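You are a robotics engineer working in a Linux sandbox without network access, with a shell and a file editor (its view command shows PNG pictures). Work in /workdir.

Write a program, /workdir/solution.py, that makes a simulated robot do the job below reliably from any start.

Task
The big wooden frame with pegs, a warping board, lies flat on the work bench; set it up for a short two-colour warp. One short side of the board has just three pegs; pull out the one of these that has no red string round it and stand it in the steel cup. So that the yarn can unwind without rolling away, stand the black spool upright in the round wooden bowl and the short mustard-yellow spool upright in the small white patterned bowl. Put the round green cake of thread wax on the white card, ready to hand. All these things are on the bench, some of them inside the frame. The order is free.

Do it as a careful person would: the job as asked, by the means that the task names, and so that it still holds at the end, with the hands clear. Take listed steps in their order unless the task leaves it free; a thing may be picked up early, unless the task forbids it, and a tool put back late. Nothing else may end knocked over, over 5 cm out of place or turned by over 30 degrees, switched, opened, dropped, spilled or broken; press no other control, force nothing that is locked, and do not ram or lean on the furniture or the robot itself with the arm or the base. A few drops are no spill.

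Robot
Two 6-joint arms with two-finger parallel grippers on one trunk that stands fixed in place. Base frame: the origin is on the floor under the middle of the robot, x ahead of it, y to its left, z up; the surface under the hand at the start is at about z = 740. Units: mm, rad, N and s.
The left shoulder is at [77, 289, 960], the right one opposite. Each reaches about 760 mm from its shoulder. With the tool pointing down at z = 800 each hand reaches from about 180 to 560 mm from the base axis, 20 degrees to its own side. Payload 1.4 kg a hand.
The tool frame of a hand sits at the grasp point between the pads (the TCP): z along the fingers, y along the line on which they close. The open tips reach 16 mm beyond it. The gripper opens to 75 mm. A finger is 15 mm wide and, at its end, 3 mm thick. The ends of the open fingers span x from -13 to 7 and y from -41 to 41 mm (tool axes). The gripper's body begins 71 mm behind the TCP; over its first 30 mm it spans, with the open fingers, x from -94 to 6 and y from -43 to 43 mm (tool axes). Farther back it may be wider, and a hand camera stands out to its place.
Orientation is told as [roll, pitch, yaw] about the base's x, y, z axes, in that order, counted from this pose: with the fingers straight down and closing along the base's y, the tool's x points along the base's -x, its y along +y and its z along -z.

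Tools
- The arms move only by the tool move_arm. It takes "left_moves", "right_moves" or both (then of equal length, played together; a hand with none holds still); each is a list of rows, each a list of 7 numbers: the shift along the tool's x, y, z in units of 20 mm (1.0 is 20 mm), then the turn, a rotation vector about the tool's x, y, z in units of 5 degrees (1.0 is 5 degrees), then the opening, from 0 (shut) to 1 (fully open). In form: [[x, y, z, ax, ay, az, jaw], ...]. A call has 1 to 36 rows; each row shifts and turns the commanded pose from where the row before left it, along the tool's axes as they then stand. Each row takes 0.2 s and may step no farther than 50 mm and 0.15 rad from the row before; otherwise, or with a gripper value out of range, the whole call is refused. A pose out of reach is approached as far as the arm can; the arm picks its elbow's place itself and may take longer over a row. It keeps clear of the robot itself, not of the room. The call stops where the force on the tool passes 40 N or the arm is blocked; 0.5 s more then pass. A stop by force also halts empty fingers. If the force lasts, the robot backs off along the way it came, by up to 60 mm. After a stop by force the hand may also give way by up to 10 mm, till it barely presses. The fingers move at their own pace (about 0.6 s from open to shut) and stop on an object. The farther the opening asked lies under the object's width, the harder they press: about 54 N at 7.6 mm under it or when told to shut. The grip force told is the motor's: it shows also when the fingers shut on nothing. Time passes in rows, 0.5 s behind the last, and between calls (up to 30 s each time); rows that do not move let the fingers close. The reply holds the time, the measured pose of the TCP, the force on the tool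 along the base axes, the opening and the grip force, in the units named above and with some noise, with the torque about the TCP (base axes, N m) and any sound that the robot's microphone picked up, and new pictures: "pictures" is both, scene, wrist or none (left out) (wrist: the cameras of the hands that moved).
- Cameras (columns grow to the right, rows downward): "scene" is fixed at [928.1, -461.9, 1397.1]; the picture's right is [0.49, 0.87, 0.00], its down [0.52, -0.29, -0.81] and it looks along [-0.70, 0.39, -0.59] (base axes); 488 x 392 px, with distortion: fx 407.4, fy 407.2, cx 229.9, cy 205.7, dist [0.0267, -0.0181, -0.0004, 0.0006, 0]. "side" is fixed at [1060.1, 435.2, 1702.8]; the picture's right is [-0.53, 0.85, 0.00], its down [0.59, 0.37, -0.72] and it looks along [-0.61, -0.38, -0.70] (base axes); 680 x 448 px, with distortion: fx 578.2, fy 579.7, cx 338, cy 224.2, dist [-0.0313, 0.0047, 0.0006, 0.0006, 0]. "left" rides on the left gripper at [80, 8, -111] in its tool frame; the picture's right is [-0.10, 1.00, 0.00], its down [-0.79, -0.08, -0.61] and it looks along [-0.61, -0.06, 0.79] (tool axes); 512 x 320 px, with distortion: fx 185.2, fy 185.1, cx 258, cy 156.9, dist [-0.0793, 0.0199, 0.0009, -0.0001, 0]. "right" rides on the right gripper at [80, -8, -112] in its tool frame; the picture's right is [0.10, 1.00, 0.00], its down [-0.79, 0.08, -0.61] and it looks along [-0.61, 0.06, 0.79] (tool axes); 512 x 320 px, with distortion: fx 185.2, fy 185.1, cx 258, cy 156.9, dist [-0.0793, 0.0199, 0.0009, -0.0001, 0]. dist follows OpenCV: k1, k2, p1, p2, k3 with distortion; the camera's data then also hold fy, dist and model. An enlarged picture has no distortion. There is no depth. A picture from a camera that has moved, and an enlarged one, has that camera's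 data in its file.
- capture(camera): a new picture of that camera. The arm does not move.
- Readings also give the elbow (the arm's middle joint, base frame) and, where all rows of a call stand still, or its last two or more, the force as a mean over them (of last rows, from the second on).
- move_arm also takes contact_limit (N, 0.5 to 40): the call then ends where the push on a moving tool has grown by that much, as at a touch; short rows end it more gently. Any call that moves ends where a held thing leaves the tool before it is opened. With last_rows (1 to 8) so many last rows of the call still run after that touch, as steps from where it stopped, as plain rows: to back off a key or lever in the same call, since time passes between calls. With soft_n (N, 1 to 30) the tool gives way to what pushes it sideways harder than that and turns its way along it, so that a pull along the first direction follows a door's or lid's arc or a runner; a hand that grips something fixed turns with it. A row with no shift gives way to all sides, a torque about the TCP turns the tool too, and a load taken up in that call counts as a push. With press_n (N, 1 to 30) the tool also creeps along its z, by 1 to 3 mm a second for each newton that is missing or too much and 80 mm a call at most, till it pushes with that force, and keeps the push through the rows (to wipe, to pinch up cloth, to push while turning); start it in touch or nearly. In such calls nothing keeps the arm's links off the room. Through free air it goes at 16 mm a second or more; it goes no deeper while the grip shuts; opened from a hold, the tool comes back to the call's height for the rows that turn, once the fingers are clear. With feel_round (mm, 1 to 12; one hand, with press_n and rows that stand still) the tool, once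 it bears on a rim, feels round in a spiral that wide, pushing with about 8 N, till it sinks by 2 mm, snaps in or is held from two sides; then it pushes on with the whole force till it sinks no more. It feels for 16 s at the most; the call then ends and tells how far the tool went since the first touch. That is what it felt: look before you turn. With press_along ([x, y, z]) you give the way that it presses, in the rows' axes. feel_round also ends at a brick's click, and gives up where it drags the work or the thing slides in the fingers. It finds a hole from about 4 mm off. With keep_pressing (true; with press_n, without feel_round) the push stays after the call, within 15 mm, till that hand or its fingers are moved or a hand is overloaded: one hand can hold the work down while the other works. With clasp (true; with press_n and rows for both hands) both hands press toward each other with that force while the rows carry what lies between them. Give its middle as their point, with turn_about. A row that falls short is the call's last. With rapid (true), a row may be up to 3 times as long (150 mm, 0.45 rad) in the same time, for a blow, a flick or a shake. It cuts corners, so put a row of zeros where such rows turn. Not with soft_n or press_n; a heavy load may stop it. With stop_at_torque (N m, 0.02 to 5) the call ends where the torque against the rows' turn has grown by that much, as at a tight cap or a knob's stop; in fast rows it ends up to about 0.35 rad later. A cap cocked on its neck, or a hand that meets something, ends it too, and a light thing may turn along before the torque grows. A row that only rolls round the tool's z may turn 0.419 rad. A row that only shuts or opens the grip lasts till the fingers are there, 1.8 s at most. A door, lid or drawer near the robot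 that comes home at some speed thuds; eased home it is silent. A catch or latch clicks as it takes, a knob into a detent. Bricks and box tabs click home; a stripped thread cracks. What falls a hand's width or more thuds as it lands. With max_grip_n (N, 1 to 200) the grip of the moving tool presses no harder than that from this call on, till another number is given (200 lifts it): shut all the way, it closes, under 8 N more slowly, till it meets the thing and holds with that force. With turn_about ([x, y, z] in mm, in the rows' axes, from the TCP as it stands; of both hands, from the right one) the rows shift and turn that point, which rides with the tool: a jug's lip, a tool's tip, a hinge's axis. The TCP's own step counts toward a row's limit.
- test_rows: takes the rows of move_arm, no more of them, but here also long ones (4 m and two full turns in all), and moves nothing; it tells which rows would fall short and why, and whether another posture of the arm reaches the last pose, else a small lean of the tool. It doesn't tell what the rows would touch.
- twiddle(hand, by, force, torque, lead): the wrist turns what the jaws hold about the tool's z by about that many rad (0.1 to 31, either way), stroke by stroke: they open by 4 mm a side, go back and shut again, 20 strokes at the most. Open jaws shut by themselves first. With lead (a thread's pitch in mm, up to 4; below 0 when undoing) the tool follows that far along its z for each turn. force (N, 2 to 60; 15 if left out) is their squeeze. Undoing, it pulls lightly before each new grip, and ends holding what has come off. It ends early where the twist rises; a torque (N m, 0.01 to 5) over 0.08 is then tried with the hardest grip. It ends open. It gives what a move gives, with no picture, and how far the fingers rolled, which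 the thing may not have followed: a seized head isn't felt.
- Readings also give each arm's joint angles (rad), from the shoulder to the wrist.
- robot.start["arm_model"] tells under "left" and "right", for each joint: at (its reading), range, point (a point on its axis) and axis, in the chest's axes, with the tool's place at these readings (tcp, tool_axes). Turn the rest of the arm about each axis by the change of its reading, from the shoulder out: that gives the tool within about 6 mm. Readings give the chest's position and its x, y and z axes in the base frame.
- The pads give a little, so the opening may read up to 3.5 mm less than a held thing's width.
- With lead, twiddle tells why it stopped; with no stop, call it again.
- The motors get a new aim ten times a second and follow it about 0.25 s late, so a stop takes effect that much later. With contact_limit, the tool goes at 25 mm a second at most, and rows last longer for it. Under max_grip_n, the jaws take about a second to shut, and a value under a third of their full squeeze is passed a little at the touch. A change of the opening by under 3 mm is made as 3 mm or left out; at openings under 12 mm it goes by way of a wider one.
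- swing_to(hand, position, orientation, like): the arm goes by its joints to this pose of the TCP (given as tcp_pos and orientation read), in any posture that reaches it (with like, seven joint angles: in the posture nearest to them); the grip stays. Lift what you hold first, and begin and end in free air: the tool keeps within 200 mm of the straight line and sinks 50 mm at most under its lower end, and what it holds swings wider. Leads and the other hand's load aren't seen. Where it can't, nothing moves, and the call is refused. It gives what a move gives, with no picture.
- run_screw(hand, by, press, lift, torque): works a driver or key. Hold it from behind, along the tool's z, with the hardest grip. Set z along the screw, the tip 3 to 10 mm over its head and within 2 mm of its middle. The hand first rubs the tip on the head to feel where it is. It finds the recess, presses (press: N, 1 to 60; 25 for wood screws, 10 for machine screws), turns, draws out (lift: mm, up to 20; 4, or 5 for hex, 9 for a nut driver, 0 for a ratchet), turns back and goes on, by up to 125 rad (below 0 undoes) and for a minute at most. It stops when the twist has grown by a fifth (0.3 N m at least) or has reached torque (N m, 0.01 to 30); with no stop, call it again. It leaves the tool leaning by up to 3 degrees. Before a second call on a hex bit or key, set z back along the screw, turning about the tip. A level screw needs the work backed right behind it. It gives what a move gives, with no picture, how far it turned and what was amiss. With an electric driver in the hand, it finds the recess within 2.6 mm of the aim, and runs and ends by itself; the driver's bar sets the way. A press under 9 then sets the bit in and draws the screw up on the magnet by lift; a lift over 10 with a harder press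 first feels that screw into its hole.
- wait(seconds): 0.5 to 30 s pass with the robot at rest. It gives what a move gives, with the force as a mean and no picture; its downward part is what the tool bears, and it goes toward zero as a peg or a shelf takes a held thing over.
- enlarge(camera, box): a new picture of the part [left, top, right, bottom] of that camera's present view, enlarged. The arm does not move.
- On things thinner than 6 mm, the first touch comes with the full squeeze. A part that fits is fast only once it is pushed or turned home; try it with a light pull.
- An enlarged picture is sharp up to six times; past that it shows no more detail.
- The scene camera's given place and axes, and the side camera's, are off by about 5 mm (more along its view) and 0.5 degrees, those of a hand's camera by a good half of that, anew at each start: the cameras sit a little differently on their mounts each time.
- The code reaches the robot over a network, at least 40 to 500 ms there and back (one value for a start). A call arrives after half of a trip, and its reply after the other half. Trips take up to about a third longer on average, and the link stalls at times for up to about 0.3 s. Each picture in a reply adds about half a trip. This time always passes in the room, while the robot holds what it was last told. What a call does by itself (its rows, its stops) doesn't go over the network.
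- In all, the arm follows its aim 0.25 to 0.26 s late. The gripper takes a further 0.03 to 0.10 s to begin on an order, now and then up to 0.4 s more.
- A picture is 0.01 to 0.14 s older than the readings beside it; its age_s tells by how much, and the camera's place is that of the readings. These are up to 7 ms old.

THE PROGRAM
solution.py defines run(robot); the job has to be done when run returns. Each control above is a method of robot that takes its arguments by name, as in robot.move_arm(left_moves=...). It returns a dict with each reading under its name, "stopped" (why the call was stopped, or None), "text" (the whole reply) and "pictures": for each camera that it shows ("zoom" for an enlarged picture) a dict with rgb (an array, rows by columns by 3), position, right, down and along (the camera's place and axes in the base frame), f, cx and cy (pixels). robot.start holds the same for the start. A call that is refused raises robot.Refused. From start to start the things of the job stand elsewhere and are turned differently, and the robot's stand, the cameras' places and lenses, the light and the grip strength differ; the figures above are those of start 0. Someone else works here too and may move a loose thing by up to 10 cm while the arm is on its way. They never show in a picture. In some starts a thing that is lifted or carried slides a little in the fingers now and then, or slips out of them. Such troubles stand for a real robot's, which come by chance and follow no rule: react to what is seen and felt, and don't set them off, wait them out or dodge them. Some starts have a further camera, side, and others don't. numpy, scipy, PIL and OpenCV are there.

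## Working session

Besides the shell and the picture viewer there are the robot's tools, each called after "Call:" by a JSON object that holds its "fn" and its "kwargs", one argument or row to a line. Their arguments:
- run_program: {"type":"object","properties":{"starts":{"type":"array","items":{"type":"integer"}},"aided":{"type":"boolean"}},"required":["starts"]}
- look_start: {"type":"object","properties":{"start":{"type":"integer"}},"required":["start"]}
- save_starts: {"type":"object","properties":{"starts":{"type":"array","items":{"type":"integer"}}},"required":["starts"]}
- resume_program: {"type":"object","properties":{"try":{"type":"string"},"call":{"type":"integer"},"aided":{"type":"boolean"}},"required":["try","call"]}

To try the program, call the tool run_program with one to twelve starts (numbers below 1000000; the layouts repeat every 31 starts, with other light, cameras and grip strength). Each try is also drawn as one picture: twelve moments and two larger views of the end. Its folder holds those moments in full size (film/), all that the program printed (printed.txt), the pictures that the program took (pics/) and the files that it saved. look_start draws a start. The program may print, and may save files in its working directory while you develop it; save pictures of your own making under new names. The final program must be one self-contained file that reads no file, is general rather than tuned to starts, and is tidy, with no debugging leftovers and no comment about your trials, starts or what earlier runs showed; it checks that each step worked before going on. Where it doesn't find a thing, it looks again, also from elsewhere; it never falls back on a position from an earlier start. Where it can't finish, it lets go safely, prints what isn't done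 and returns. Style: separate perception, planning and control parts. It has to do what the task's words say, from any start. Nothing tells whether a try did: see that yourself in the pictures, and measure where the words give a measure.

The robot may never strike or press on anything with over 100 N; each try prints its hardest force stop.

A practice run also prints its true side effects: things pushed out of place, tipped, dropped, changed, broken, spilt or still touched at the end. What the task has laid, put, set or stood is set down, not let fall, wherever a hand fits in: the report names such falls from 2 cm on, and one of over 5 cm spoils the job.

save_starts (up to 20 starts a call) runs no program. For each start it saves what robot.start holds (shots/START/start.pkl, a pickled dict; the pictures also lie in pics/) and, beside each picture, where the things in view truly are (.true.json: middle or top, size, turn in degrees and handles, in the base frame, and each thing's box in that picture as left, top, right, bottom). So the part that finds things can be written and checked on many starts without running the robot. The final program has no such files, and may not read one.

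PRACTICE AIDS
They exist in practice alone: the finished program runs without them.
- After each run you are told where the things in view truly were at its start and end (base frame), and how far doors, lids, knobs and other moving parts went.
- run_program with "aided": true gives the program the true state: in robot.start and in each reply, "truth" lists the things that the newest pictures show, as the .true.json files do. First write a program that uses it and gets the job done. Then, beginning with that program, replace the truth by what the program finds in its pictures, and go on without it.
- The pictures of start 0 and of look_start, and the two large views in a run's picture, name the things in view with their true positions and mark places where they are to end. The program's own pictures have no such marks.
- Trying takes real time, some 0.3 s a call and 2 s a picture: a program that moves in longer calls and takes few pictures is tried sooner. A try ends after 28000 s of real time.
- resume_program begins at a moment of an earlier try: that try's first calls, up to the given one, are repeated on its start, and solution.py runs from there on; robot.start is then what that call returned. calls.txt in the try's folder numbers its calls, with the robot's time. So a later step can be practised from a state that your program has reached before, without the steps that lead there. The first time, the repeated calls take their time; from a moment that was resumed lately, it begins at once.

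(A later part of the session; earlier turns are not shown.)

```bash
cd /workdir; cat parts/2_view.py
```

```text
# ======================================================================================
# Perception: single pictures
# ======================================================================================

Edges = namedtuple("Edges", "points offsets quality gradients")
USUAL_BENCH_TINT = np.array([0.27, -0.42, 4.7])


def camera_pose(picture):
    axes = np.column_stack([picture["right"], picture["down"], picture["along"]])
    return frame(Rotation.from_matrix(axes).as_matrix(), picture["position"])


class View:
    """A picture with its lens, the camera's estimated pose and a map of what hides what."""

    def __init__(self, picture, pose, bench_tint):
        self.pose, self.bench_tint = pose, bench_tint
        self.pivot = self.eye
        self.focal = np.array([picture["f"], picture.get("fy", picture["f"])])
        self.centre = np.array([picture["cx"], picture["cy"]]) - 0.5
        self.distortion = np.array(picture.get("dist", np.zeros(5)))
        self.rgb = cv2.GaussianBlur(np.asarray(picture["rgb"], np.float32), (0, 0), 0.7)
        self.size = np.array(self.rgb.shape[1::-1])
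        red, green, blue = np.moveaxis(np.log(self.rgb + 6), -1, 0)
        self.tint = np.dstack([red - green, blue - green, green])
        self._likeness = {}
        self.map_solids([], [])

    @property
    def eye(self):
        return self.pose[:3, 3]

    def project(self, points):
        """Pixels of the points, and whether they lie in the picture."""
        local = to_local(self.pose, points)
        flat = local[..., :2] / np.maximum(local[..., 2:], 1e-3)
        x, y = flat[..., 0], flat[..., 1]
        k1, k2, p1, p2 = self.distortion[:4]
        r2 = np.minimum(x * x + y * y, 4)
        skew = np.stack([2 * p1 * x * y + p2 * (r2 + 2 * x * x), p1 * (r2 + 2 * y * y) + 2 * p2 * x * y], -1)
        pixels = flat * (1 + r2 * (k1 + k2 * r2))[..., None] + skew * (r2 < 4)[..., None]
        pixels = pixels * self.focal + self.centre
        inside = (local[..., 2] > 15) & (r2 < 3.5) & ((pixels > 2) & (pixels < self.size - 3)).all(-1)
        return pixels, inside

    def scale(self, point):
        """Pixels per mm at the point."""
        return self.focal[0] / length(point - self.eye)

    @staticmethod
    def sample(image, pixels, method=cv2.INTER_LINEAR):
        count, width = pixels.size // 2, 1024
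        places = np.zeros((count // width + 1, width, 2), np.float32)
        places.reshape(-1, 2)[:count] = np.clip(pixels.reshape(-1, 2), -9, 9999)
        values = cv2.remap(image, places, None, method, borderMode=cv2.BORDER_REPLICATE)
        return values.reshape((-1,) + image.shape[2:])[:count].reshape(pixels.shape[:-1] + image.shape[2:])

    def rays(self, pixels):
        lens = np.diag([*self.focal, 1]) + np.outer([*self.centre, 0], UP)
        flat = cv2.undistortPoints(pixels[:, None].astype(np.float32), lens, self.distortion)[:, 0]
        return unit(np.column_stack([flat, np.ones(len(flat))])) @ self.pose[:3, :3].T

    def _covered(self, corners):
        """The pixels, as (column, row), in and just around the convex hull of the corners."""
        hull = cv2.convexHull(np.round(np.clip(corners, -3000, 3000)).astype(np.int32))
        mask = cv2.polylines(np.zeros(self.rgb.shape[:2], np.uint8), [hull], True, 1, 4)
        pixels = cv2.findNonZero(cv2.fillConvexPoly(mask, hull, 1))
        return np.zeros((0, 2), int) if pixels is None else pixels.reshape(-1, 2)

    def _draw(self, name, pixels, depths):
        """Each pixel keeps the nearest depth, whose it is, and the nearest depth of any other solid."""
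        label = self.labels.setdefault(name, len(self.labels) + 1)
        near, owner, other = self.depths[pixels[:, 1], pixels[:, 0]].T
        self.depths[pixels[:, 1], pixels[:, 0]] = np.column_stack([
            np.minimum(near, depths), np.where(depths < near, label, owner),
            np.where(owner == label, other, np.minimum(other, np.maximum(near, depths)))])

    def map_solids(self, pieces, spheres):
        """Draws convex pieces, given as (name, hull), and the arms' spheres into a map of depths."""
        self.labels, self.depths = {}, np.full(self.rgb.shape, 1e5, np.float32)
        for name, hull in pieces:
            ahead = hull.points[to_local(self.pose, hull.points)[:, 2] > 15]
            pixels = self._covered(self.project(ahead)[0]) if len(ahead) > 2 else ()
            heights = hull.equations @ np.append(self.eye, 1)
            if len(pixels) and heights.max() > 0:
                slopes = np.maximum(-self.rays(pixels) @ hull.equations[heights > 0, :3].T, 1e-3)
                depths = (heights[heights > 0] / slopes).max(1)
                self._draw(name, pixels, np.minimum(depths, length(ahead - self.eye).max()))
        for *centre, radius in spheres:
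            depth = to_local(self.pose, centre)[2]
            if depth > 1.5 * radius:
                disc = self.project(centre)[0] + ring(self.focal[0] * radius / depth, 0, 12)[:, :2]
                self._draw("arms", self._covered(disc), length(centre - self.eye) - radius)

    def visible(self, points, name=None):
        """Pixels of the points, and whether they are in sight; the named solid does not hide them."""
        pixels, inside = self.project(points)
        near, owner, other = np.moveaxis(self.sample(self.depths, pixels, cv2.INTER_NEAREST), -1, 0)
        front = np.where(owner == self.labels.get(name, 0), other, near)
        return pixels, inside & (front > length(points - self.eye) - 3)

    def balance(self):
        """Takes the bench's colour in this picture as the reference for all other colours."""
        pixels, seen = self.visible(grid(np.arange(230, 700, 6), np.arange(-520, 520, 6), [BENCH_Z]))
        tints, expected = self.sample(self.tint, pixels[seen]), self.bench_tint
        for width in (0.08, 0.06, 0.05, 0.04, 0.04):
            weights = np.exp(-0.5 * (((tints - self.bench_tint) / [width, 1.5 * width, 0.45]) ** 2).sum(1))
            self.bench_tint = (weights @ tints + 20 * expected) / (weights.sum() + 20)
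        self._likeness = {}

    def likeness(self, colour):
        """For each pixel, from 0 to 1, how well it matches the named colour."""
        if colour not in self._likeness:
            mean, spread = COLOURS[colour]
            off = (self.tint - np.float32(self.bench_tint + mean)) / np.float32(spread)
            self._likeness[colour] = 1 / (1 + (dot(off, off) / 6) ** 2)
        return self._likeness[colour]

    def edges(self, outline, name, reach):
        """Looks across the outline, up to reach pixels, for the border of the outline's colour."""
        pixels, seen = self.visible(outline.points, name)
        points, pixels = outline.points[seen], pixels[seen]
        if not len(points):
            return Edges(points, np.zeros(0), np.zeros(0), points)
        slopes = (self.project(points[:, None] + 0.1 * np.eye(3))[0] - pixels[:, None]) / 0.1
        along = unit(np.einsum("ni,nij->nj", outline.tangents[seen], slopes))
        normals = along[:, ::-1] * [1, -1]
        normals *= np.sign(np.einsum("ni,nij,nj->n", outline.outward[seen], slopes, normals))[:, None]

        steps = np.arange(-np.ceil(reach) - 3, np.ceil(reach) + 3.1, 0.5)
        strips = (pixels[:, None, None] + steps[:, None, None] * normals[:, None, None]
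                  + np.array([-1, 0, 1])[:, None] * along[:, None, None])
        rgb = self.sample(self.rgb, strips).mean(2)
        like = self.sample(self.likeness(outline.colour), strips).mean(2)
        change = (rgb[:, 5:-3] - rgb[:, 3:-5]) / ((rgb[:, 8:] + rgb[:, :-8]) / 2 + 10)
        red, green, blue = np.moveaxis(change, -1, 0)
        strength = np.sqrt(9 * (red - green) ** 2 + 4 * (blue - green) ** 2 + green ** 2)
        fitting = np.clip(like[:, :-8] - like[:, 8:], 0, 1) + 0.15 * like[:, :-8] + 0.05
        steps = steps[5:-5]
        before, peak, after = strength[:, :-2], strength[:, 1:-1], strength[:, 2:]
        quality = ((peak >= before) & (peak > after)) * np.minimum(peak / 0.15, 1) * fitting[:, 1:-1]
        best = np.arange(len(points)), np.argmax(quality * np.exp(-0.85 * (steps / reach) ** 2), 1)
        bend = np.minimum(before[best] - 2 * peak[best] + after[best], -1e-9)
        offsets = steps[best[1]] + np.clip(0.25 * (before[best] - after[best]) / bend, -0.5, 0.5)
        return Edges(points, offsets, np.minimum(quality[best], 1), np.einsum("nij,nj->ni", slopes, normals))


def refine(views, bodies, free, reaches):
    """Moves the free cameras and bodies till the bodies' outlines lie on the edges in the pictures.

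    free maps a view or a body to the factor of its pose's prior covariance; the edges are sought
    within each of the reaches in turn.  Returns the covariance that is left for each free pose.
    """
    first = {item: (item.pose, item.pivot.copy()) for item in free}
    slots = {item: slice(6 * i, 6 * i + 6) for i, item in enumerate(free)}
    state, information = np.zeros(6 * len(free)), np.eye(6 * len(free))
    for reach in reaches:
        rows, offsets, quality, noise = [], [], [], []
        for view, body in itertools.product(views, bodies):
            for outline in body.outlines(view.eye) if view in free or body in free else ():
                edges = view.edges(outline, body.name, reach)
                row = np.zeros((len(edges.offsets), len(state)))
                for item, sign in ((body, 1), (view, -1)):
                    if item in free:
                        lever = np.cross(edges.points - first[item][1], edges.gradients)
                        row[:, slots[item]] = sign * np.hstack([lever, edges.gradients]) @ free[item]
                rows.append(row)
                offsets.append(edges.offsets)
                quality.append(edges.quality)
                noise.append(np.hypot(max(0.5, reach / 3), 0.5 * length(edges.gradients)))
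        rows, offsets, quality, noise = map(np.concatenate, (rows, offsets, quality, noise))
        step = np.zeros(len(state))
        for _ in range(4):
            weights = 0.3 * quality / (noise ** 2 + (offsets - rows @ step) ** 2)
            information = rows.T @ (rows * weights[:, None]) + np.eye(len(state))
            step = np.linalg.solve(information, rows.T @ (weights * offsets) - state)
        state += step
        for item, (pose, pivot) in first.items():
            item.pose = twisted(pose, free[item] @ state[slots[item]], pivot)
    left = np.linalg.inv(information)
    return {item: free[item] @ left[slot, slot] @ free[item].T for item, slot in slots.items()}


def edge_support(view, body):
    """The share of the body's outline that is in sight, and how well the picture bears that part out."""
    outlines = body.outlines(view.eye)
    _, offsets, quality, gradients = map(np.concatenate, zip(*(view.edges(o, body.name, 3) for o in outlines)))
    close = np.abs(offsets) < np.hypot(1.2, 1.2 * length(gradients))
    share = len(quality) / sum(len(outline.points) for outline in outlines)
    return share, float(np.sum(np.minimum(2.5 * quality, 1) * close) / max(len(quality), 1))


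def colour_support(view, body, shifts):
    """For the body moved by each of the shifts: the share in sight, and how much its colour stands out."""
    shape = body.shape
    vertices = to_world(body.pose, shape.mouth if shape.mouth_colour else shape.vertices)
    middles = vertices.mean(0) + shifts
    vertices = (vertices - vertices.mean(0))[::3 if len(vertices) > 12 else 1]
    first, second = across(unit(middles - view.eye))
    spokes = ring(1, 0, 12)
    outward = spokes[:, :1] * first[:, None] + spokes[:, 1:2] * second[:, None]
    rim = vertices[np.argmax(outward.astype(np.float32) @ vertices.T.astype(np.float32), -1)]
    between_corners = (rim + np.roll(rim, 1, axis=1)) / 2
    within = np.hstack([0.75 * rim[:, ::2], 0.75 * between_corners[:, 1::2], 0.35 * rim[:, ::2]])
    around = np.hstack([rim + 9 * outward, between_corners + 9 * unit(outward + np.roll(outward, 1, axis=1))])
    means, shares = [], []
    for offsets in (within, around):
        pixels, seen = view.visible(middles[:, None] + offsets, body.name)
        like = view.sample(view.likeness(shape.mouth_colour or shape.colour), pixels)
        means.append(((like * seen).sum(1) + 0.3) / (seen.sum(1) + 1))
        shares.append(seen.mean(1))
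    return np.minimum(*shares), means[0] - means[1]


def weight_of(view, point):
    """Pictures count the less the coarser they show the point."""
    return np.minimum(1.0, view.scale(point) / 0.45) ** 2


def evidence(views, body):
    """How many full sights of the body the pictures give, and how well they bear it out, from 0 to 1."""
    sights = support = 0.0
    for view in views:
        share, edges = edge_support(view, body)
        if body.name == "peg":  # Its colour tells little against the bench or in the shade of the cup.
            colour = 1.3 * edges
        else:
            colour = colour_support(view, body, np.zeros((1, 3)))[1][0] / 0.6
        weight = weight_of(view, body.middle) * share ** 2
        sights += weight
        support += weight * (edges + np.clip(colour, 0, 1)) / 2
    return sights, support / max(sights, 1e-6)


def string_redness(view, peg):
    """How much redder than its bare wood the reddest band round the peg's lower part is; None if hidden."""
    facing = unit(np.cross(np.cross(peg.axis, view.eye - peg.middle), peg.axis))
    spokes = spin(np.outer(np.linspace(-0.8, 0.8, 9), peg.axis)) @ facing
    heights = np.arange(HOLE_DEPTH + 4, HOLE_DEPTH + 60, 0.3)
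    pixels, seen = view.visible(peg.foot + heights[:, None, None] * peg.axis + 8 * spokes, peg.name)
    if seen.mean() < 0.9:
        return None
    redness = view.sample(view.tint, pixels)[..., :2].sum(-1)
    return np.median(redness.max(0) - np.median(redness, axis=0))


def tube_prominence(view, spool):
    """How plainly the spool, seen side-on, has a tube sticking out of its top: a border runs along both its sides."""
    aside = unit(np.cross(spool.middle - view.eye, spool.axis))
    spots = grid(TUBE_RADIUS + np.array([-3.5, 3.5]), [-1, 1], spool.shape.height + np.arange(-4, 9, 0.5))
    pixels = view.project(spool.foot + spots[:, :1] * spots[:, 1:2] * aside + spots[:, 2:] * spool.axis)[0]
    on, beside = view.sample(view.tint, pixels).reshape(2, 2, -1, 3)
    return np.lib.stride_tricks.sliding_window_view(length(on - beside), 9, axis=1).min(-1).max(-1).prod() ** 0.5


def frame_contrast(view, board, moves):
    """How well the rails stand out in the picture if the frame is moved in each of these ways."""
    points, weights = board.probes(view.eye)
    like = cv2.GaussianBlur(view.likeness("beech"), (0, 0), 1.5) - 0.4
    scores = []
    for chunk in np.array_split(moves, len(moves) // 1000 + 1):
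        pixels, seen = view.visible(to_world(chunk, points), board.name)
        scores.append((view.sample(like, pixels) * seen) @ weights / len(weights))
    return np.concatenate(scores)
```

```bash
cd /workdir; cat parts/3_world.py
```

```text
# ======================================================================================
# Perception: where the hands and the things truly are
# ======================================================================================

class PoseError:
    """A Kalman filter that learns how a hand's true pose differs from its reading.

    Its state holds the joints' offsets, their sag, a fixed twist at the tool, another at the
    arm's base, and a remainder that fades as the arm moves on.
    """

    SPREAD = np.repeat([0.04, 0.008, 0.01, 3, 0.01, 14, 0.006, 1.5], [6, 3, 3, 3, 3, 3, 3, 3])
    FADING = np.repeat([0, 1 / 1.5], [21, 6])
    NOISE = slack(0.002, 0.5) ** 2

    def __init__(self, linkage):
        self.linkage = linkage
        self.state, self.covariance = np.zeros(len(self.SPREAD)), np.diag(self.SPREAD ** 2)
        self.angles = np.zeros(6)

    def _effects(self, readings):
        """For each entry of the state: the twist that it gives the tool, and the share of it that has not faded."""
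        angles, points, joints = self.linkage.posture(readings)
        sag = joints[..., 1:4, :] * length((points[..., 4:5, :] - points[..., 1:4, :]) * FLAT)[..., None] / 300
        tool, base, remainder = np.zeros((3,) + joints.shape) + np.eye(6)
        tool[..., :3, :3] = tool[..., 3:, 3:] = np.swapaxes(readings[..., :3, :3], -1, -2)
        base[..., :3, 3:] = np.cross(np.eye(3), readings[..., None, :3, 3] - self.linkage.base)
        kept = np.exp(-length(angles - self.angles)[..., None] * self.FADING)
        return np.swapaxes(np.concatenate([joints, sag, tool, base, remainder], -2), -1, -2), kept

    def _predict(self, reading):
        effects, kept = self._effects(reading)
        covariance = self.covariance * np.outer(kept, kept) + np.diag((1 - kept ** 2) * self.SPREAD ** 2)
        return effects, kept * self.state, covariance

    def twist(self, readings):
        effects, kept = self._effects(readings)
        return dot(effects, (kept * self.state)[..., None, :])

    def doubt(self, reading):
        """The covariance of the twist."""
        effects, _, covariance = self._predict(reading)
        return effects @ covariance @ effects.T + self.NOISE

    def true_pose(self, reading):
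        return twisted(reading, self.twist(reading))

    def reading_for(self, pose):
        reading = pose
        for _ in range(3):
            reading = twisted(pose, -self.twist(reading))
        return reading

    def learn(self, reading, pose, doubt_left):
        """Takes in the true pose as fitted to a picture, with doubt() as that fit's prior."""
        effects, state, covariance = self._predict(reading)
        doubt = self.doubt(reading)
        gain = covariance @ effects.T @ np.linalg.inv(doubt)
        self.state = state + gain @ (twist_between(reading, pose) - effects @ state)
        self.covariance = covariance - gain @ (doubt - doubt_left) @ gain.T
        self.angles = self.linkage.posture(reading).angles


class Hand:
    """What is known of a hand: its readings, its true pose and what it holds."""

    name = "arms"

    def __init__(self, start, side):
        self.side = side
        self.linkage = Linkage(start, side)
        self.error = PoseError(self.linkage)
        self.load = self.hold = None
        self.read(start)
        self.mount = inverse(self.reading) @ camera_pose(start["pictures"][side])

    def read(self, reply):
        self.reading = frame(tool_axes(*reply[self.side + "_orientation"]), reply[self.side + "_tcp_pos"])
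        self.opening = reply[self.side + "_width"]
        self.place()

    def place(self, pose=None):
        """Sets the true pose of the hand and of its load; by default it is worked out from the reading."""
        self.pose = self.error.true_pose(self.reading) if pose is None else pose
        if self.load:
            self.load.pose = self.pose @ self.hold

    def grips(self, thing):
        """Whether the shut fingers stand as far apart as the thing is wide."""
        return abs(self.opening - 2 * thing.shape.radius) < 6

    def take(self, thing):
        """Makes the thing the hand's load; the fingers have centred it between them."""
        hold = inverse(self.pose) @ thing.pose
        at_pads = to_world(hold, -hold[:3, 2] @ hold[:3, 3] * UP)
        self.load, self.hold = thing, shifted(hold, [0, -at_pads[1], 0])

    def pieces(self):
        fingers = [finger_vertices(self.opening, sign) for sign in (-1, 1)]
        return [to_world(self.pose, piece) for piece in fingers + [PALM_BOX]]

    def spheres(self):
        return np.vstack([placed(self.pose, HAND_SPHERES), self.linkage.spheres(self.reading)])


LOOSE_THINGS = ("white bowl", "cup", "black spool", "mustard spool", "wax", "wooden bowl", "card")
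BENCH_PLACES = grid(np.arange(170, 740, 8), np.arange(-560, 620, 8), [BENCH_Z])
HEADINGS = spin(np.outer(np.arange(12) * np.pi / 6, UP))
FARTHEST_SHIFT = 140
STRING_REDNESS = 0.5
SURE_SUPPORT, DOUBTFUL_SUPPORT, FAIR_SIGHT = 0.55, 0.4, 0.3
CARD_SUPPORT = 0.82  # Many light patches look a little like a card.


def peaks(scores, places, apart, count):
    """Indices of the best scores whose places lie that far apart."""
    scores, found = scores.copy(), []
    for _ in range(count):
        found.append(np.argmax(scores))
        scores[length(places - places[found[-1]]) < apart] = -np.inf
    return found


def fixed_camera_slack(view):
    return slack(0.007, [4, 4, 12], view.pose[:3, :3])


class World:
    """The frame, the things and the hands, kept up to date from pictures."""

    def __init__(self, start):
        self.hands = {side: Hand(start, side) for side in SIDES}
        self.cameras = {name: camera_pose(picture) for name, picture in start["pictures"].items()
                        if name not in SIDES}
        self.tints, self.first_views = {}, []
        self.board = None
        self.pegs, self.doubtful_pegs = [], []
        self.things = {}
        self.sought = list(LOOSE_THINGS)
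        self.in_sight = set()
        self.in_progress = False

    def landmarks(self):
        return [self.board] + self.pegs if self.board else []

    def solids(self):
        return self.landmarks() + list(self.things.values())

    def resting(self):
        """The things that no hand holds."""
        return [thing for thing in self.things.values() if all(thing is not h.load for h in self.hands.values())]

    def at_goal(self, name):
        """Whether the thing stands in or on its goal, as far as is known."""
        thing, goal = self.things.get(name), self.things.get(GOALS[name])
        if not goal or thing not in self.resting():
            return False
        lean, aside = (0.55, 30) if name == "peg" else (0.15, 20)
        return angle_from_up(thing.axis) < lean and length(thing.foot - goal.floor) < aside

    def bare_places(self, thing):
        """Places on the bench with nothing in the way of this thing, whether it stands or lies there."""
        reach = max(thing.shape.radius, thing.shape.height / 2) + 15
        places = BENCH_PLACES[(BENCH_PLACES[:, :2] % 32 < 8).all(1)]
        points = places[:, None] + np.vstack([ring(reach, 0, 20), ring(reach / 2, 0, 10)])
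        sights = plain = 0
        for view in self.first_views:
            pixels, seen = view.visible(points)
            sights, plain = sights + seen, plain + seen * view.sample(view.likeness("bench"), pixels)
        bare = ((sights > 0).mean(1) > 0.6) & ((plain < 0.4 * sights).mean(1) < 0.07)
        for solid in self.landmarks() + self.resting():
            bare &= (solid is thing) | (solid.distance(places + 30 * UP) > reach)
        return places[bare]

    def view(self, camera, picture, enlarged=False):
        hand = self.hands.get(camera)
        view = View(picture, hand.pose @ hand.mount if hand else self.cameras[camera],
                    self.tints.get(camera, USUAL_BENCH_TINT))
        view.camera, view.hand = camera, hand
        self.map_solids([view])
        if not enlarged:
            view.balance()
            self.tints.setdefault(camera, view.bench_tint)
        return view

    def map_solids(self, views):
        pieces = [(solid.name, ConvexHull(piece)) for solid in [*self.solids(), *self.hands.values()]
                  for piece in solid.pieces()]
        for view in views:
            view.map_solids(pieces, np.vstack([h.spheres() for h in self.hands.values() if h is not view.hand]))

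    def survey(self, views):
        """Builds the world from a view of every camera; tells whether the frame was found."""
        fixed = [view for view in views if not view.hand]
        self.board = self._find_frame(fixed)
        if not self.board:
            return False
        self.update(fixed)
        self.find_pegs(self.update(views))
        free = {thing: 4 * thing.freedom for thing in self.things.values()}
        free.update({view: fixed_camera_slack(view) for view in fixed})
        refine(fixed, self.solids(), free, (6, 5, 4, 3, 2))
        self.cameras, self.first_views = {view.camera: view.pose for view in fixed}, fixed
        self.things = {}
        self.update(views)
        return True

    def find_pegs(self, views):
        """Takes the three holes that look most like having a peg; if in doubt, the others may have one too."""
        pegs = [Body("fixed peg", self.board.peg_pose(hole)) for hole in range(len(PEG_HOLES))]
        supports = np.array([evidence(views, peg)[1] for peg in pegs])
        order = np.argsort(-supports)
        self.pegs = [pegs[hole] for hole in sorted(order[:3])]
        self.doubtful_pegs = [pegs[hole] for hole in order[3:] if supports[order[2]] < supports[order[3]] + 0.15]
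        self.map_solids(views)

    def single_out_idle_peg(self, close_ups):
        """Given close-ups of each peg: if just two of them show a string, makes the third a loose thing."""
        bare = [peg for peg, views in zip(self.pegs, close_ups)
                if all((string_redness(view, peg) or 0) < STRING_REDNESS for view in views)]
        if len(bare) == 1:
            self.pegs.remove(bare[0])
            self.things["peg"] = Body("peg", bare[0].pose, IN_HOLE)
            self.sought.append("peg")
        return len(bare) == 1

    @staticmethod
    def tell_ends_apart(spool, close_up):
        """Given a close-up of a lying spool from above: makes the end with the tube its top."""
        fitted = Body(spool.name, spool.pose)
        refine([close_up], [fitted], {fitted: slack([0.02, 0.02, 0.1], [5, 5, 2])}, (16, 10, 6, 4, 3))
        if tube_prominence(close_up, fitted.end_for_end()) > tube_prominence(close_up, fitted):
            spool.pose = spool.end_for_end().pose

    def lose_load(self, hand):
        del self.things[hand.load.name]
        hand.load = None

    def _find_frame(self, views):
        """Fits the frame, and the cameras to it, from each of the places where its colour stands out most."""
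        board = Board(shifted(FRAME_AT_REST, [360, -150, 0]))
        twists = grid([0], [0], np.arange(-0.28, 0.29, 0.035), np.arange(-156, 157, 12), np.arange(-204, 205, 12), [0])
        moves = twisted(np.eye(4), twists, board.pivot)
        scores = sum(frame_contrast(view, board, moves) for view in views)
        fits = []
        for pose in moves[peaks(scores, twists * [0, 0, 400, 1, 1, 0], 20, 24)] @ board.pose:
            board.pose = pose
            for view in views:
                view.pose = self.cameras[view.camera]
            free = {view: fixed_camera_slack(view) for view in views}
            refine(views, [board], {board: slack([0, 0, 0.03], [12, 12, 0]), **free}, (8, 7, 6, 5, 4, 3, 2))
            support = np.mean([edge_support(view, board)[1] for view in views])
            fits.append((support, [item.pose for item in (board, *views)]))
        support, poses = max(fits, key=lambda fit: fit[0])
        for item, pose in zip((board, *views), poses):
            item.pose = pose
        return board if support > DOUBTFUL_SUPPORT else None

    def follow_frame(self, views):
        """Fits the frame anew to pictures of the fixed cameras, in case it has shifted."""
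        before = self.board.pose
        refine(views, [self.board], {self.board: slack([0.001, 0.001, 0.01], [5, 5, 1])}, (6, 4, 3, 2))
        for peg in self.pegs:
            peg.pose = self.board.pose @ inverse(before) @ peg.pose

    def update(self, views):
        """Takes in pictures of one moment: places the hands, then follows or finds the things.

        Returns the views whose cameras could be placed.
        """
        views = [view for view in views if not view.hand or self._register(view)]
        self.in_sight = set()
        self.map_solids(views)
        if views:
            for name in self.sought:
                self._follow(name, views)
            self._fit_together(views)
        return views

    def fit_load(self, hand, views):
        """Finds how the load lies in the fingers now, where it may have slid or swung."""
        load, (_, closing, _, pads) = hand.load, hand.pose[:3].T
        about_pads = slack([0.01, 0.045, 0.01], [3, 1, 3], hand.pose[:3, :3])
        about_pads[3:] += np.cross(about_pads[:3].T, load.pivot - pads).T
        fits = []
        for swing, slide in grid([0, -0.13, 0.13], [0, 10]):
            trial = Body(load.name, twisted(load.pose, np.append(swing * closing, -slide * UP), pads))
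            refine(views, [trial], {trial: about_pads}, (8, 5, 3, 2))
            fits.append((evidence(views, trial)[1] - 0.5 * abs(swing) - 0.005 * slide, trial.pose))
        support, pose = max(fits, key=lambda fit: fit[0])
        if support > DOUBTFUL_SUPPORT:
            load.pose, hand.hold = pose, inverse(hand.pose) @ pose
        return support

    def _register(self, view):
        """Fits a hand camera's pose to the frame and the things; tells whether they bear it out."""
        hand, marks = view.hand, self.landmarks() + self.resting()
        doubt = hand.error.doubt(hand.reading)
        view.pivot = hand.pose[:3, 3]

        def fit(pose, prior, reaches):
            view.pose = pose
            refine([view], marks, {view: prior}, reaches)
            shares, supports = np.array([edge_support(view, mark) for mark in marks]).T
            shares[0] *= 8
            jump = twist_between(hand.pose, view.pose @ inverse(hand.mount))
            surprise = np.clip(np.sqrt(jump @ np.linalg.solve(doubt, jump)) - 2, 0, 8)
            return shares @ supports / (shares.sum() + 0.3) - 0.035 * surprise, view.pose

        first = view.pose
        support, pose = fit(first, np.linalg.cholesky(doubt), (7, 5, 3))
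        if support < SURE_SUPPORT or np.trace(doubt[:3, :3]) > 0.04 ** 2:
            turns = np.radians(grid(*[np.arange(-9, 9.1, 1.5)] * 3))
            moves = twisted(np.eye(4), np.hstack([turns, 0 * turns]), view.pivot)
            view.pose = first
            scores = frame_contrast(view, self.board, moves) - dot(turns, turns)
            fits = [fit(inverse(moves[i]) @ first, slack(0.03, 6), (8, 6, 4, 3)) for i in peaks(scores, turns, 0.06, 6)]
            support, pose = max(fits + [(support, pose)], key=lambda result: result[0])
        if support < DOUBTFUL_SUPPORT:
            view.pose = first
            return False
        view.pose = pose
        hand.place(pose @ inverse(hand.mount))
        view.pivot = hand.pose[:3, 3]
        return True

    def _follow(self, name, views):
        """Keeps a thing where it was unless the pictures speak against that; with a fixed camera, searches for it."""
        known = self.things.get(name)
        if known:
            if known not in self.resting():
                return
            settled = Body(name, known.pose)
            refine(views, [settled], {settled: 5 * known.freedom}, (6, 4))
            sights, support = evidence(views, settled)
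            if support > SURE_SUPPORT and sights > FAIR_SIGHT:
                known.pose = settled.pose
                self.in_sight.add(name)
            if support > SURE_SUPPORT or sights < FAIR_SIGHT:
                return
        if all(view.hand for view in views):
            return
        found, best = self._search(name, views)
        if found and (not known or best > support + 0.15):
            self.things[name] = found
            self.in_sight.add(name)
        elif known and support < DOUBTFUL_SUPPORT / 2 and sights > 2 * FAIR_SIGHT:
            del self.things[name]
        else:
            return
        self.map_solids(views)

    def _ways_to_rest(self, name):
        """Yields models of the thing at the origin, each with the places where it may rest like that."""
        shape, known, goal = SHAPES[name], self.things.get(name), self.things.get(GOALS.get(name))
        places = BENCH_PLACES[self.board.distance(BENCH_PLACES + 40 * UP) > 0.5 * shape.radius]
        if known:
            places = places[length((places - known.middle) * FLAT) < FARTHEST_SHIFT]
        if name == "card":
            sparse = places[(places[:, :2] % 16 < 8).all(1)]
            yield from ((Body(name, frame(turn), LYING), sparse) for turn in HEADINGS[:6])
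        elif name != "peg":
            yield Body(name, np.eye(4)), places
        if self.in_progress and shape.tall:
            yield from ((Body(name, frame(turn) @ lying_pose(shape), LYING), places) for turn in HEADINGS[:6])
        if self.in_progress and name != "peg" and goal:
            floor = goal.floor + grid(*[np.arange(-24, 25, 8)] * 2, [0])
            for lean, turns in ((0, HEADINGS[:1]), (0.2, HEADINGS), (0.4, HEADINGS)):
                yield from ((Body(name, frame(turn @ spin([lean, 0, 0])), LEANING), floor) for turn in turns)

    def _colour_matches(self, name, views):
        """The resting poses at which the thing's colour stands out most."""
        trials = []
        for model, places in self._ways_to_rest(name):
            shares, contrasts = np.array([colour_support(view, model, places) for view in views]).swapaxes(0, 1)
            weights = shares ** 2 * [weight_of(view, places) for view in views]
            scores = dot(weights.T, contrasts.T) / (weights.sum(0) + FAIR_SIGHT)
            trials += [(scores[i], Body(name, shifted(model.pose, places[i]), model.freedom))
                       for i in peaks(scores, places, 40, 3)]
        matches = []
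        for _, body in sorted(trials, key=lambda trial: -trial[0]):
            if sum(length(match.middle - body.middle) < 40 for match in matches) < 4:
                matches.append(body)
        return matches[:12]

    def _peg_stands(self):
        """The idle peg in each of the free holes, upright in the cup, and leaning on the cup's rim."""
        stands = [Body("peg", pose, IN_HOLE) for pose in map(self.board.peg_pose, range(len(PEG_HOLES)))
                  if all(length(pose[:3, 3] - peg.foot) > 20 for peg in self.pegs)]
        if "cup" in self.things:
            floor = self.things["cup"].floor
            poses = [frame(origin=floor + aside) for aside in [0 * UP, *ring(12, 0, 6)]]
            poses += [frame(spin(heading * UP), floor) @ frame(spin([0.37, 0, 0]), [0, 21, 3])
                      for heading in np.arange(24) * np.pi / 12]
            stands += [Body("peg", pose, LEANING) for pose in poses]
        return stands

    def _search(self, name, views):
        """The resting pose that the pictures bear out best, and how well they do."""
        found, best = None, CARD_SUPPORT if name == "card" else SURE_SUPPORT
        for body in (self._peg_stands() if name == "peg" else []) + self._colour_matches(name, views):
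            for reaches in ((8, 6, 4), (4, 3)):
                refine(views, [body], {body: 8 * body.freedom}, reaches)
            sights, support = evidence(views, body)
            if sights > FAIR_SIGHT and support > best and not self._explained_otherwise(views, body, support):
                found, best = body, support
        return found, best

    def _explained_otherwise(self, views, body, support):
        """Whether what looks like the body is another thing, or a look-alike that lay there from the start."""
        for other in self.resting():
            names = {body.name, other.name}
            if len(names) == 2 and "card" not in names and names not in map(set, GOALS.items()):
                if length((body.middle - other.middle) * FLAT) < 0.7 * (body.shape.radius + other.shape.radius):
                    if evidence(views, other)[1] > support:
                        return True
        return not body.upright and evidence(self.first_views, body)[1] > support - 0.15

    def _fit_together(self, views):
        """Fits the hand cameras and the things jointly, and learns the hands' errors from that."""
        things = [thing for thing in self.resting() if evidence(views, thing)[1] > DOUBTFUL_SUPPORT]
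        free = {thing: 1.5 * thing.freedom for thing in things}
        free.update({view: np.linalg.cholesky(view.hand.error.doubt(view.hand.reading))
                     for view in views if view.hand})
        left = refine(views, self.landmarks() + things, free, (4, 3, 2)) if free else {}
        for view in views:
            if view.hand:
                view.hand.error.learn(view.hand.reading, view.pose @ inverse(view.hand.mount), left[view])
                view.hand.place()
```

```bash
cd /workdir; cat parts/4_plan.py
```

```text
# ======================================================================================
# Planning
# ======================================================================================

# height: where on its axis a thing is taken; release: the opening that lets it go;
# leans: how it may lean when it is set down.
Grip = namedtuple("Grip", "height force release leans")
GRIPS = {
    "wax": Grip(10, 22, 56, (0, 0.1, 0.2)),
    "peg": Grip(142, 60, 60, (0, 0.1)),
    "black spool": Grip(76, 40, 72, (0,)),
    "mustard spool": Grip(50, 40, 61, (0,)),
}
PAD_MIDDLE, FINGERTIPS = (-3, 0, 2.5), (1, 0, 11.5)
PARKING = {"left": (250, 400, 985), "right": (250, -410, 985)}
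CRUISE_Z = BENCH_Z + 130
PEG_LIFT = HOLE_DEPTH + 32

# The hand comes by way of far and near to the final pose, and then goes to away.
Stance = namedtuple("Stance", "cost far near final away")
Grasp = namedtuple("Grasp", "cost hand hold")


def holds_for(thing):
    """Yields, each with a price, poses in the tool's axes in which the thing may be held."""
    usual = GRIPS[thing.name].height
    pad = FINGERTIPS if thing.middle[2] < BENCH_Z + 15 else PAD_MIDDLE
    ways = grid(np.arange(5, 61, 5) if thing.shape.tall else np.arange(-30, 41, 5), [usual])
    if not thing.upright:
        ways = np.vstack([grid([30, 40, 50, 60], [usual]), grid([70, 90, 110], [usual, usual * 0.7, usual * 0.4])])
        ways = np.vstack([ways, ways * [-1, 1]])
    for degrees, height in ways:
        tool = frame(tool_axes(0, -np.radians(degrees), 0), height * UP)
        slant = degrees if thing.upright else abs(degrees)
        yield abs(slant - 23) / 57 + 1 - height / usual, frame(origin=pad) @ inverse(tool)


def opening_for(thing):
    """How wide the fingers stand as they come at the thing."""
    return FULL_OPENING if thing.upright and thing.shape.tall else 2 * thing.shape.radius + 18


def shortfall(values, wanted):
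    return (np.maximum(wanted - values, 0) / wanted) ** 2


class Planner:
    """Chooses arms, grasps and ways that are in reach and clear of everything known."""

    def __init__(self, world):
        self.world, self.random = world, np.random.default_rng(0)

    def gaps(self, hand, poses, spheres, ignore=None):
        """For each of the tool's poses, the smallest gap between the spheres it carries and any solid."""
        spheres = placed(poses, spheres)
        centres = spheres[..., :3]
        distances = [solid.distance(centres) for solid in self.world.solids() + self.world.doubtful_pegs
                     if solid not in (hand.load, ignore) and solid.name != "card"]
        distances.append(box_distance(np.maximum(TRUNK[0] - centres, centres - TRUNK[1])))
        return (np.min(distances, axis=0) - spheres[..., 3]).min(-1)

    @staticmethod
    def heights(poses, spheres):
        """For each of the tool's poses, how far the spheres it carries are above the bench."""
        return (to_world(poses, spheres[:, :3])[..., 2] - spheres[:, 3]).min(-1) - BENCH_Z

    @staticmethod
    def margins(hand, poses):
        return hand.linkage.margin(hand.error.reading_for(poses))

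    def _best_stance(self, hand, stances, thing, opening):
        """The cheapest of the stances, rated by reach and by room; None if none of them will do."""
        corners = np.array([stance[1:] for stance in stances])
        margins = self.margins(hand, corners).min(1)
        fingers = finger_spheres(opening)
        usable = np.flatnonzero((margins > 0.06) & (self.heights(corners[:, 2], fingers) > -2))
        if not len(usable):
            return None
        poses = np.array([sampled(way, 4) for way in corners[usable]])
        body_gaps = np.minimum(self.gaps(hand, poses, HAND_SPHERES), self.heights(poses, HAND_SPHERES)).min(1)
        finger_gaps = self.gaps(hand, poses, fingers, thing).min(1)
        twist = np.abs(hand.linkage.posture(corners[usable, 2]).angles[:, 4:]).sum(1)
        costs = (np.array([stances[i].cost for i in usable]) + 0.15 * twist + 2 * shortfall(margins[usable], 0.4)
                 + 4 * shortfall(body_gaps, 22) + 3 * shortfall(finger_gaps, 12))
        costs[np.minimum(body_gaps, finger_gaps) < 0] = np.inf
        best = np.argmin(costs)
        return stances[usable[best]]._replace(cost=costs[best]) if np.isfinite(costs[best]) else None

    @staticmethod
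    def _turns(pose, hold, like):
        """The tool's poses that have the thing at this pose, turned about its axis; with a price for each."""
        finals = twisted(pose @ inverse(hold), np.outer(np.radians(np.arange(0, 360, 7.5)), [*pose[:3, 2], 0, 0, 0]),
                         pose[:3, 3])
        return [(3 * abs(final[2, 1]) + (0 if like is None else 3 * length(twist_between(like, final)[:3])), final)
                for final in finals if final[2, 2] < -0.3]

    def pick_stance(self, hand, thing, hold, like=None):
        """How to come at a thing so that it is held in this way; near to the pose like, if given."""
        lift = PEG_LIFT * thing.axis if thing.freedom is IN_HOLE else 40 * UP
        stances = []
        for price, final in self._turns(thing.pose, hold, like):
            near = shifted(final, -42 * final[:3, 2])
            for extra, back in ((0, -final[:3, 2]), (0.3, UP)):
                far = shifted(near, 45 * back)
                far[2, 3] = max(far[2, 3], CRUISE_Z + 15)
                stances.append(Stance(price + extra, far, near, final, shifted(final, lift)))
        return self._best_stance(hand, stances, thing, opening_for(thing)) if stances else None

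    def place_stance(self, hand, thing, hold, seat, like=None):
        """How to set down on the seat a thing that is held in this way; near to the pose like, if given."""
        grip, stances = GRIPS[thing.name], []
        for (price, level), lean in itertools.product(self._turns(seat.pose, hold, like), grip.leans):
            final = twisted(level, lean * np.append(-level[:3, 1], thing.shape.radius * UP), seat.pose[:3, 3])
            near = shifted(final, max(seat.rim + 24, 35) * UP)
            far = shifted(near, -50 * unit(np.cross(final[:3, 1], UP)))
            far[2, 3] = max(far[2, 3], CRUISE_Z)
            stances.append(Stance(price + 4 * lean, far, near, final, shifted(final, 25 * UP - 55 * final[:3, 2])))
        return self._best_stance(hand, stances, thing, grip.release) if stances else None

    def grasps(self, thing):
        """The ways in which the thing can be taken where it is."""
        return [Grasp(price + stance.cost, hand, hold)
                for hand, (price, hold) in itertools.product(self.world.hands.values(), holds_for(thing))
                if (stance := self.pick_stance(hand, thing, hold))]

    def best_grasp(self, thing, grasps, seat):
        """The one of the grasps with which the thing is best set down on the seat; None if none will do."""
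        stances = [self.place_stance(grasp.hand, thing, grasp.hold, seat) for grasp in grasps]
        usable = [grasp._replace(cost=grasp.cost + stance.cost) for grasp, stance in zip(grasps, stances) if stance]
        return min(usable, key=lambda grasp: grasp.cost, default=None)

    def bench_seats(self, thing, toward):
        """Yields seats on the bare bench near the thing: standing, and lying across the arms' reach."""
        places = self.world.bare_places(thing)
        scores = -length(places - thing.middle) - 0.7 * length(places - toward)
        for place in places[peaks(scores, places, 50, min(len(places), 10))]:
            if thing.name != "peg":
                yield Seat(frame(origin=place), 0, STANDING)
            for turn in HEADINGS[[3, 9, 4, 8, 2, 10]] if thing.shape.tall else ():
                yield Seat(frame(turn, place) @ lying_pose(thing.shape), 0, LYING)

    def stopover(self, thing, grasps, goal):
        """A grasp and a seat on the bench from which the thing can go on to the goal (any, if that is None)."""
        options, here = [], thing.pose
        for seat in self.bench_seats(thing, goal.middle if goal else thing.middle):
            first = onward = self.best_grasp(thing, grasps, seat)
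            if first and goal:
                thing.pose = seat.pose
                onward = self.best_grasp(thing, self.grasps(thing), goal.seat)
                thing.pose = here
            if onward:
                options.append((first.cost + onward.cost, first, seat))
            if len(options) == 4:
                break
        return min(options, key=lambda option: option[0])[1:] if options else None

    def route(self, hand, goal):
        """Poses by way of which the hand gets to the goal with its load; None if there is no clear way.

        Where the plain ways are tight, the best of them are bent at random to find more room.
        """
        ways = np.array(list(self._plain_ways(hand, goal)))
        costs, rooms = self._rate(hand, ways)
        for spread in (1, 0.7, 0.5, 0.3):
            if rooms[np.argmin(costs)] > 15:
                break
            ways = np.tile(ways[[0, *np.argsort(costs)[:4]]], (40, 1, 1, 1))
            bends = self.random.normal(0, spread * np.repeat([0.2, 50], 3), (len(ways) - 5, 2, 6))
            ways[5:, 1:3] = twisted(ways[5:, 1:3], bends)
            costs, rooms = self._rate(hand, ways)
        return ways[np.argmin(costs), 1:] if rooms[np.argmin(costs)] > 4 else None

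    @staticmethod
    def _plain_ways(hand, goal):
        """Yields the way on which all joints turn evenly, the straight way, and ways that rise and swerve."""
        start = hand.pose
        sideways = unit(np.cross(UP, goal[:3, 3] - start[:3, 3]))
        yield hand.linkage.between(start, goal, [0, 0.33, 0.67, 1])
        yield between(start, goal, [0, 0.33, 0.67, 1])
        for shares, rise, swerve in itertools.product(((0, 1), (0, 0.7), (0.3, 1), (0.3, 0.7)),
                                                      (0, 35, 70, 120, 170), (0, -70, 70)):
            way = between(start, goal, [0, *shares, 1])
            way[1:3, 2, 3] = max(start[2, 3], goal[2, 3]) + rise
            way[1:3, :3, 3] += np.outer(np.mod(shares, 1) > 0, swerve * sideways)
            yield way

    def _rate(self, hand, ways):
        """For each way: its cost, and the room at its tightest spot (none if it is out of reach)."""
        spheres = [HAND_SPHERES, finger_spheres(hand.opening)]
        if hand.load:
            spheres.append(placed(hand.hold, hand.load.spheres()))
        spheres = np.vstack(spheres)
        poses = np.array([sampled(way, 14) for way in ways])
        margins, heights = self.margins(hand, poses), self.heights(poses, spheres)
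        gaps = np.minimum(self.gaps(hand, poses, spheres), heights)
        strain = 20 * shortfall(gaps, 35) + 10 * shortfall(margins, 0.2) + shortfall(heights, 60 if hand.load else 130)
        costs = dot(length(np.diff(poses[..., :3, 3], axis=1)), 1 + strain[:, 1:])
        unavoidable = min(gaps[0, 0], max(gaps[0, -1], 5)) - 1
        rooms = np.where(gaps > unavoidable, 35, gaps).min(1)
        rooms[margins.min(1) < min(0, margins[0, 0] - 0.01)] = 0
        return costs + 5000 * shortfall(rooms, 20), rooms

    def way_up(self, hand):
        """The pose straight above the hand at which it and its load are clear, as far as it is in reach."""
        lowest = hand.load.foot[2] if hand.load else hand.pose[2, 3]
        poses = between(hand.pose, shifted(hand.pose, max(CRUISE_Z + 40 - lowest, 0) * UP), np.linspace(0, 1, 12))
        return poses[max(np.cumprod(self.margins(hand, poses) > 0.02).sum() - 1, 0)]

    def viewpoint(self, hand, target, heading, slant=0.8):
        """A pose from which the hand's camera sees the target, looking about this way; None if there is none."""
        ahead, poses, costs = unit(np.array([-0.3, 0, 1])), [], []
        tilts = np.radians(np.arange(-30, 41, 10))
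        for yaw, tilt, distance in grid(np.arange(-2.4, 2.5, 0.15), tilts, [270, 320, 380]):
            axes = tool_axes(0, -tilt, yaw)
            askew = length(axes @ ahead - tool_axes(0, -slant, heading)[:, 2])
            if askew < 0.2 + 0.6 * slant:
                poses.append(frame(axes, target - axes @ (hand.mount[:3, 3] + distance * ahead)))
                costs.append(1.5 * askew + 0.1 * abs(yaw - heading) + distance / 400)
        poses = np.array(poses)
        gaps = self.gaps(hand, poses, np.vstack([HAND_SPHERES, finger_spheres(FULL_OPENING)]))
        fit = (self.margins(hand, poses) > 0.2) & (gaps > 40) & (poses[:, 2, 3] > CRUISE_Z + 30)
        return poses[np.argmin(np.where(fit, costs, np.inf))] if fit.any() else None
```

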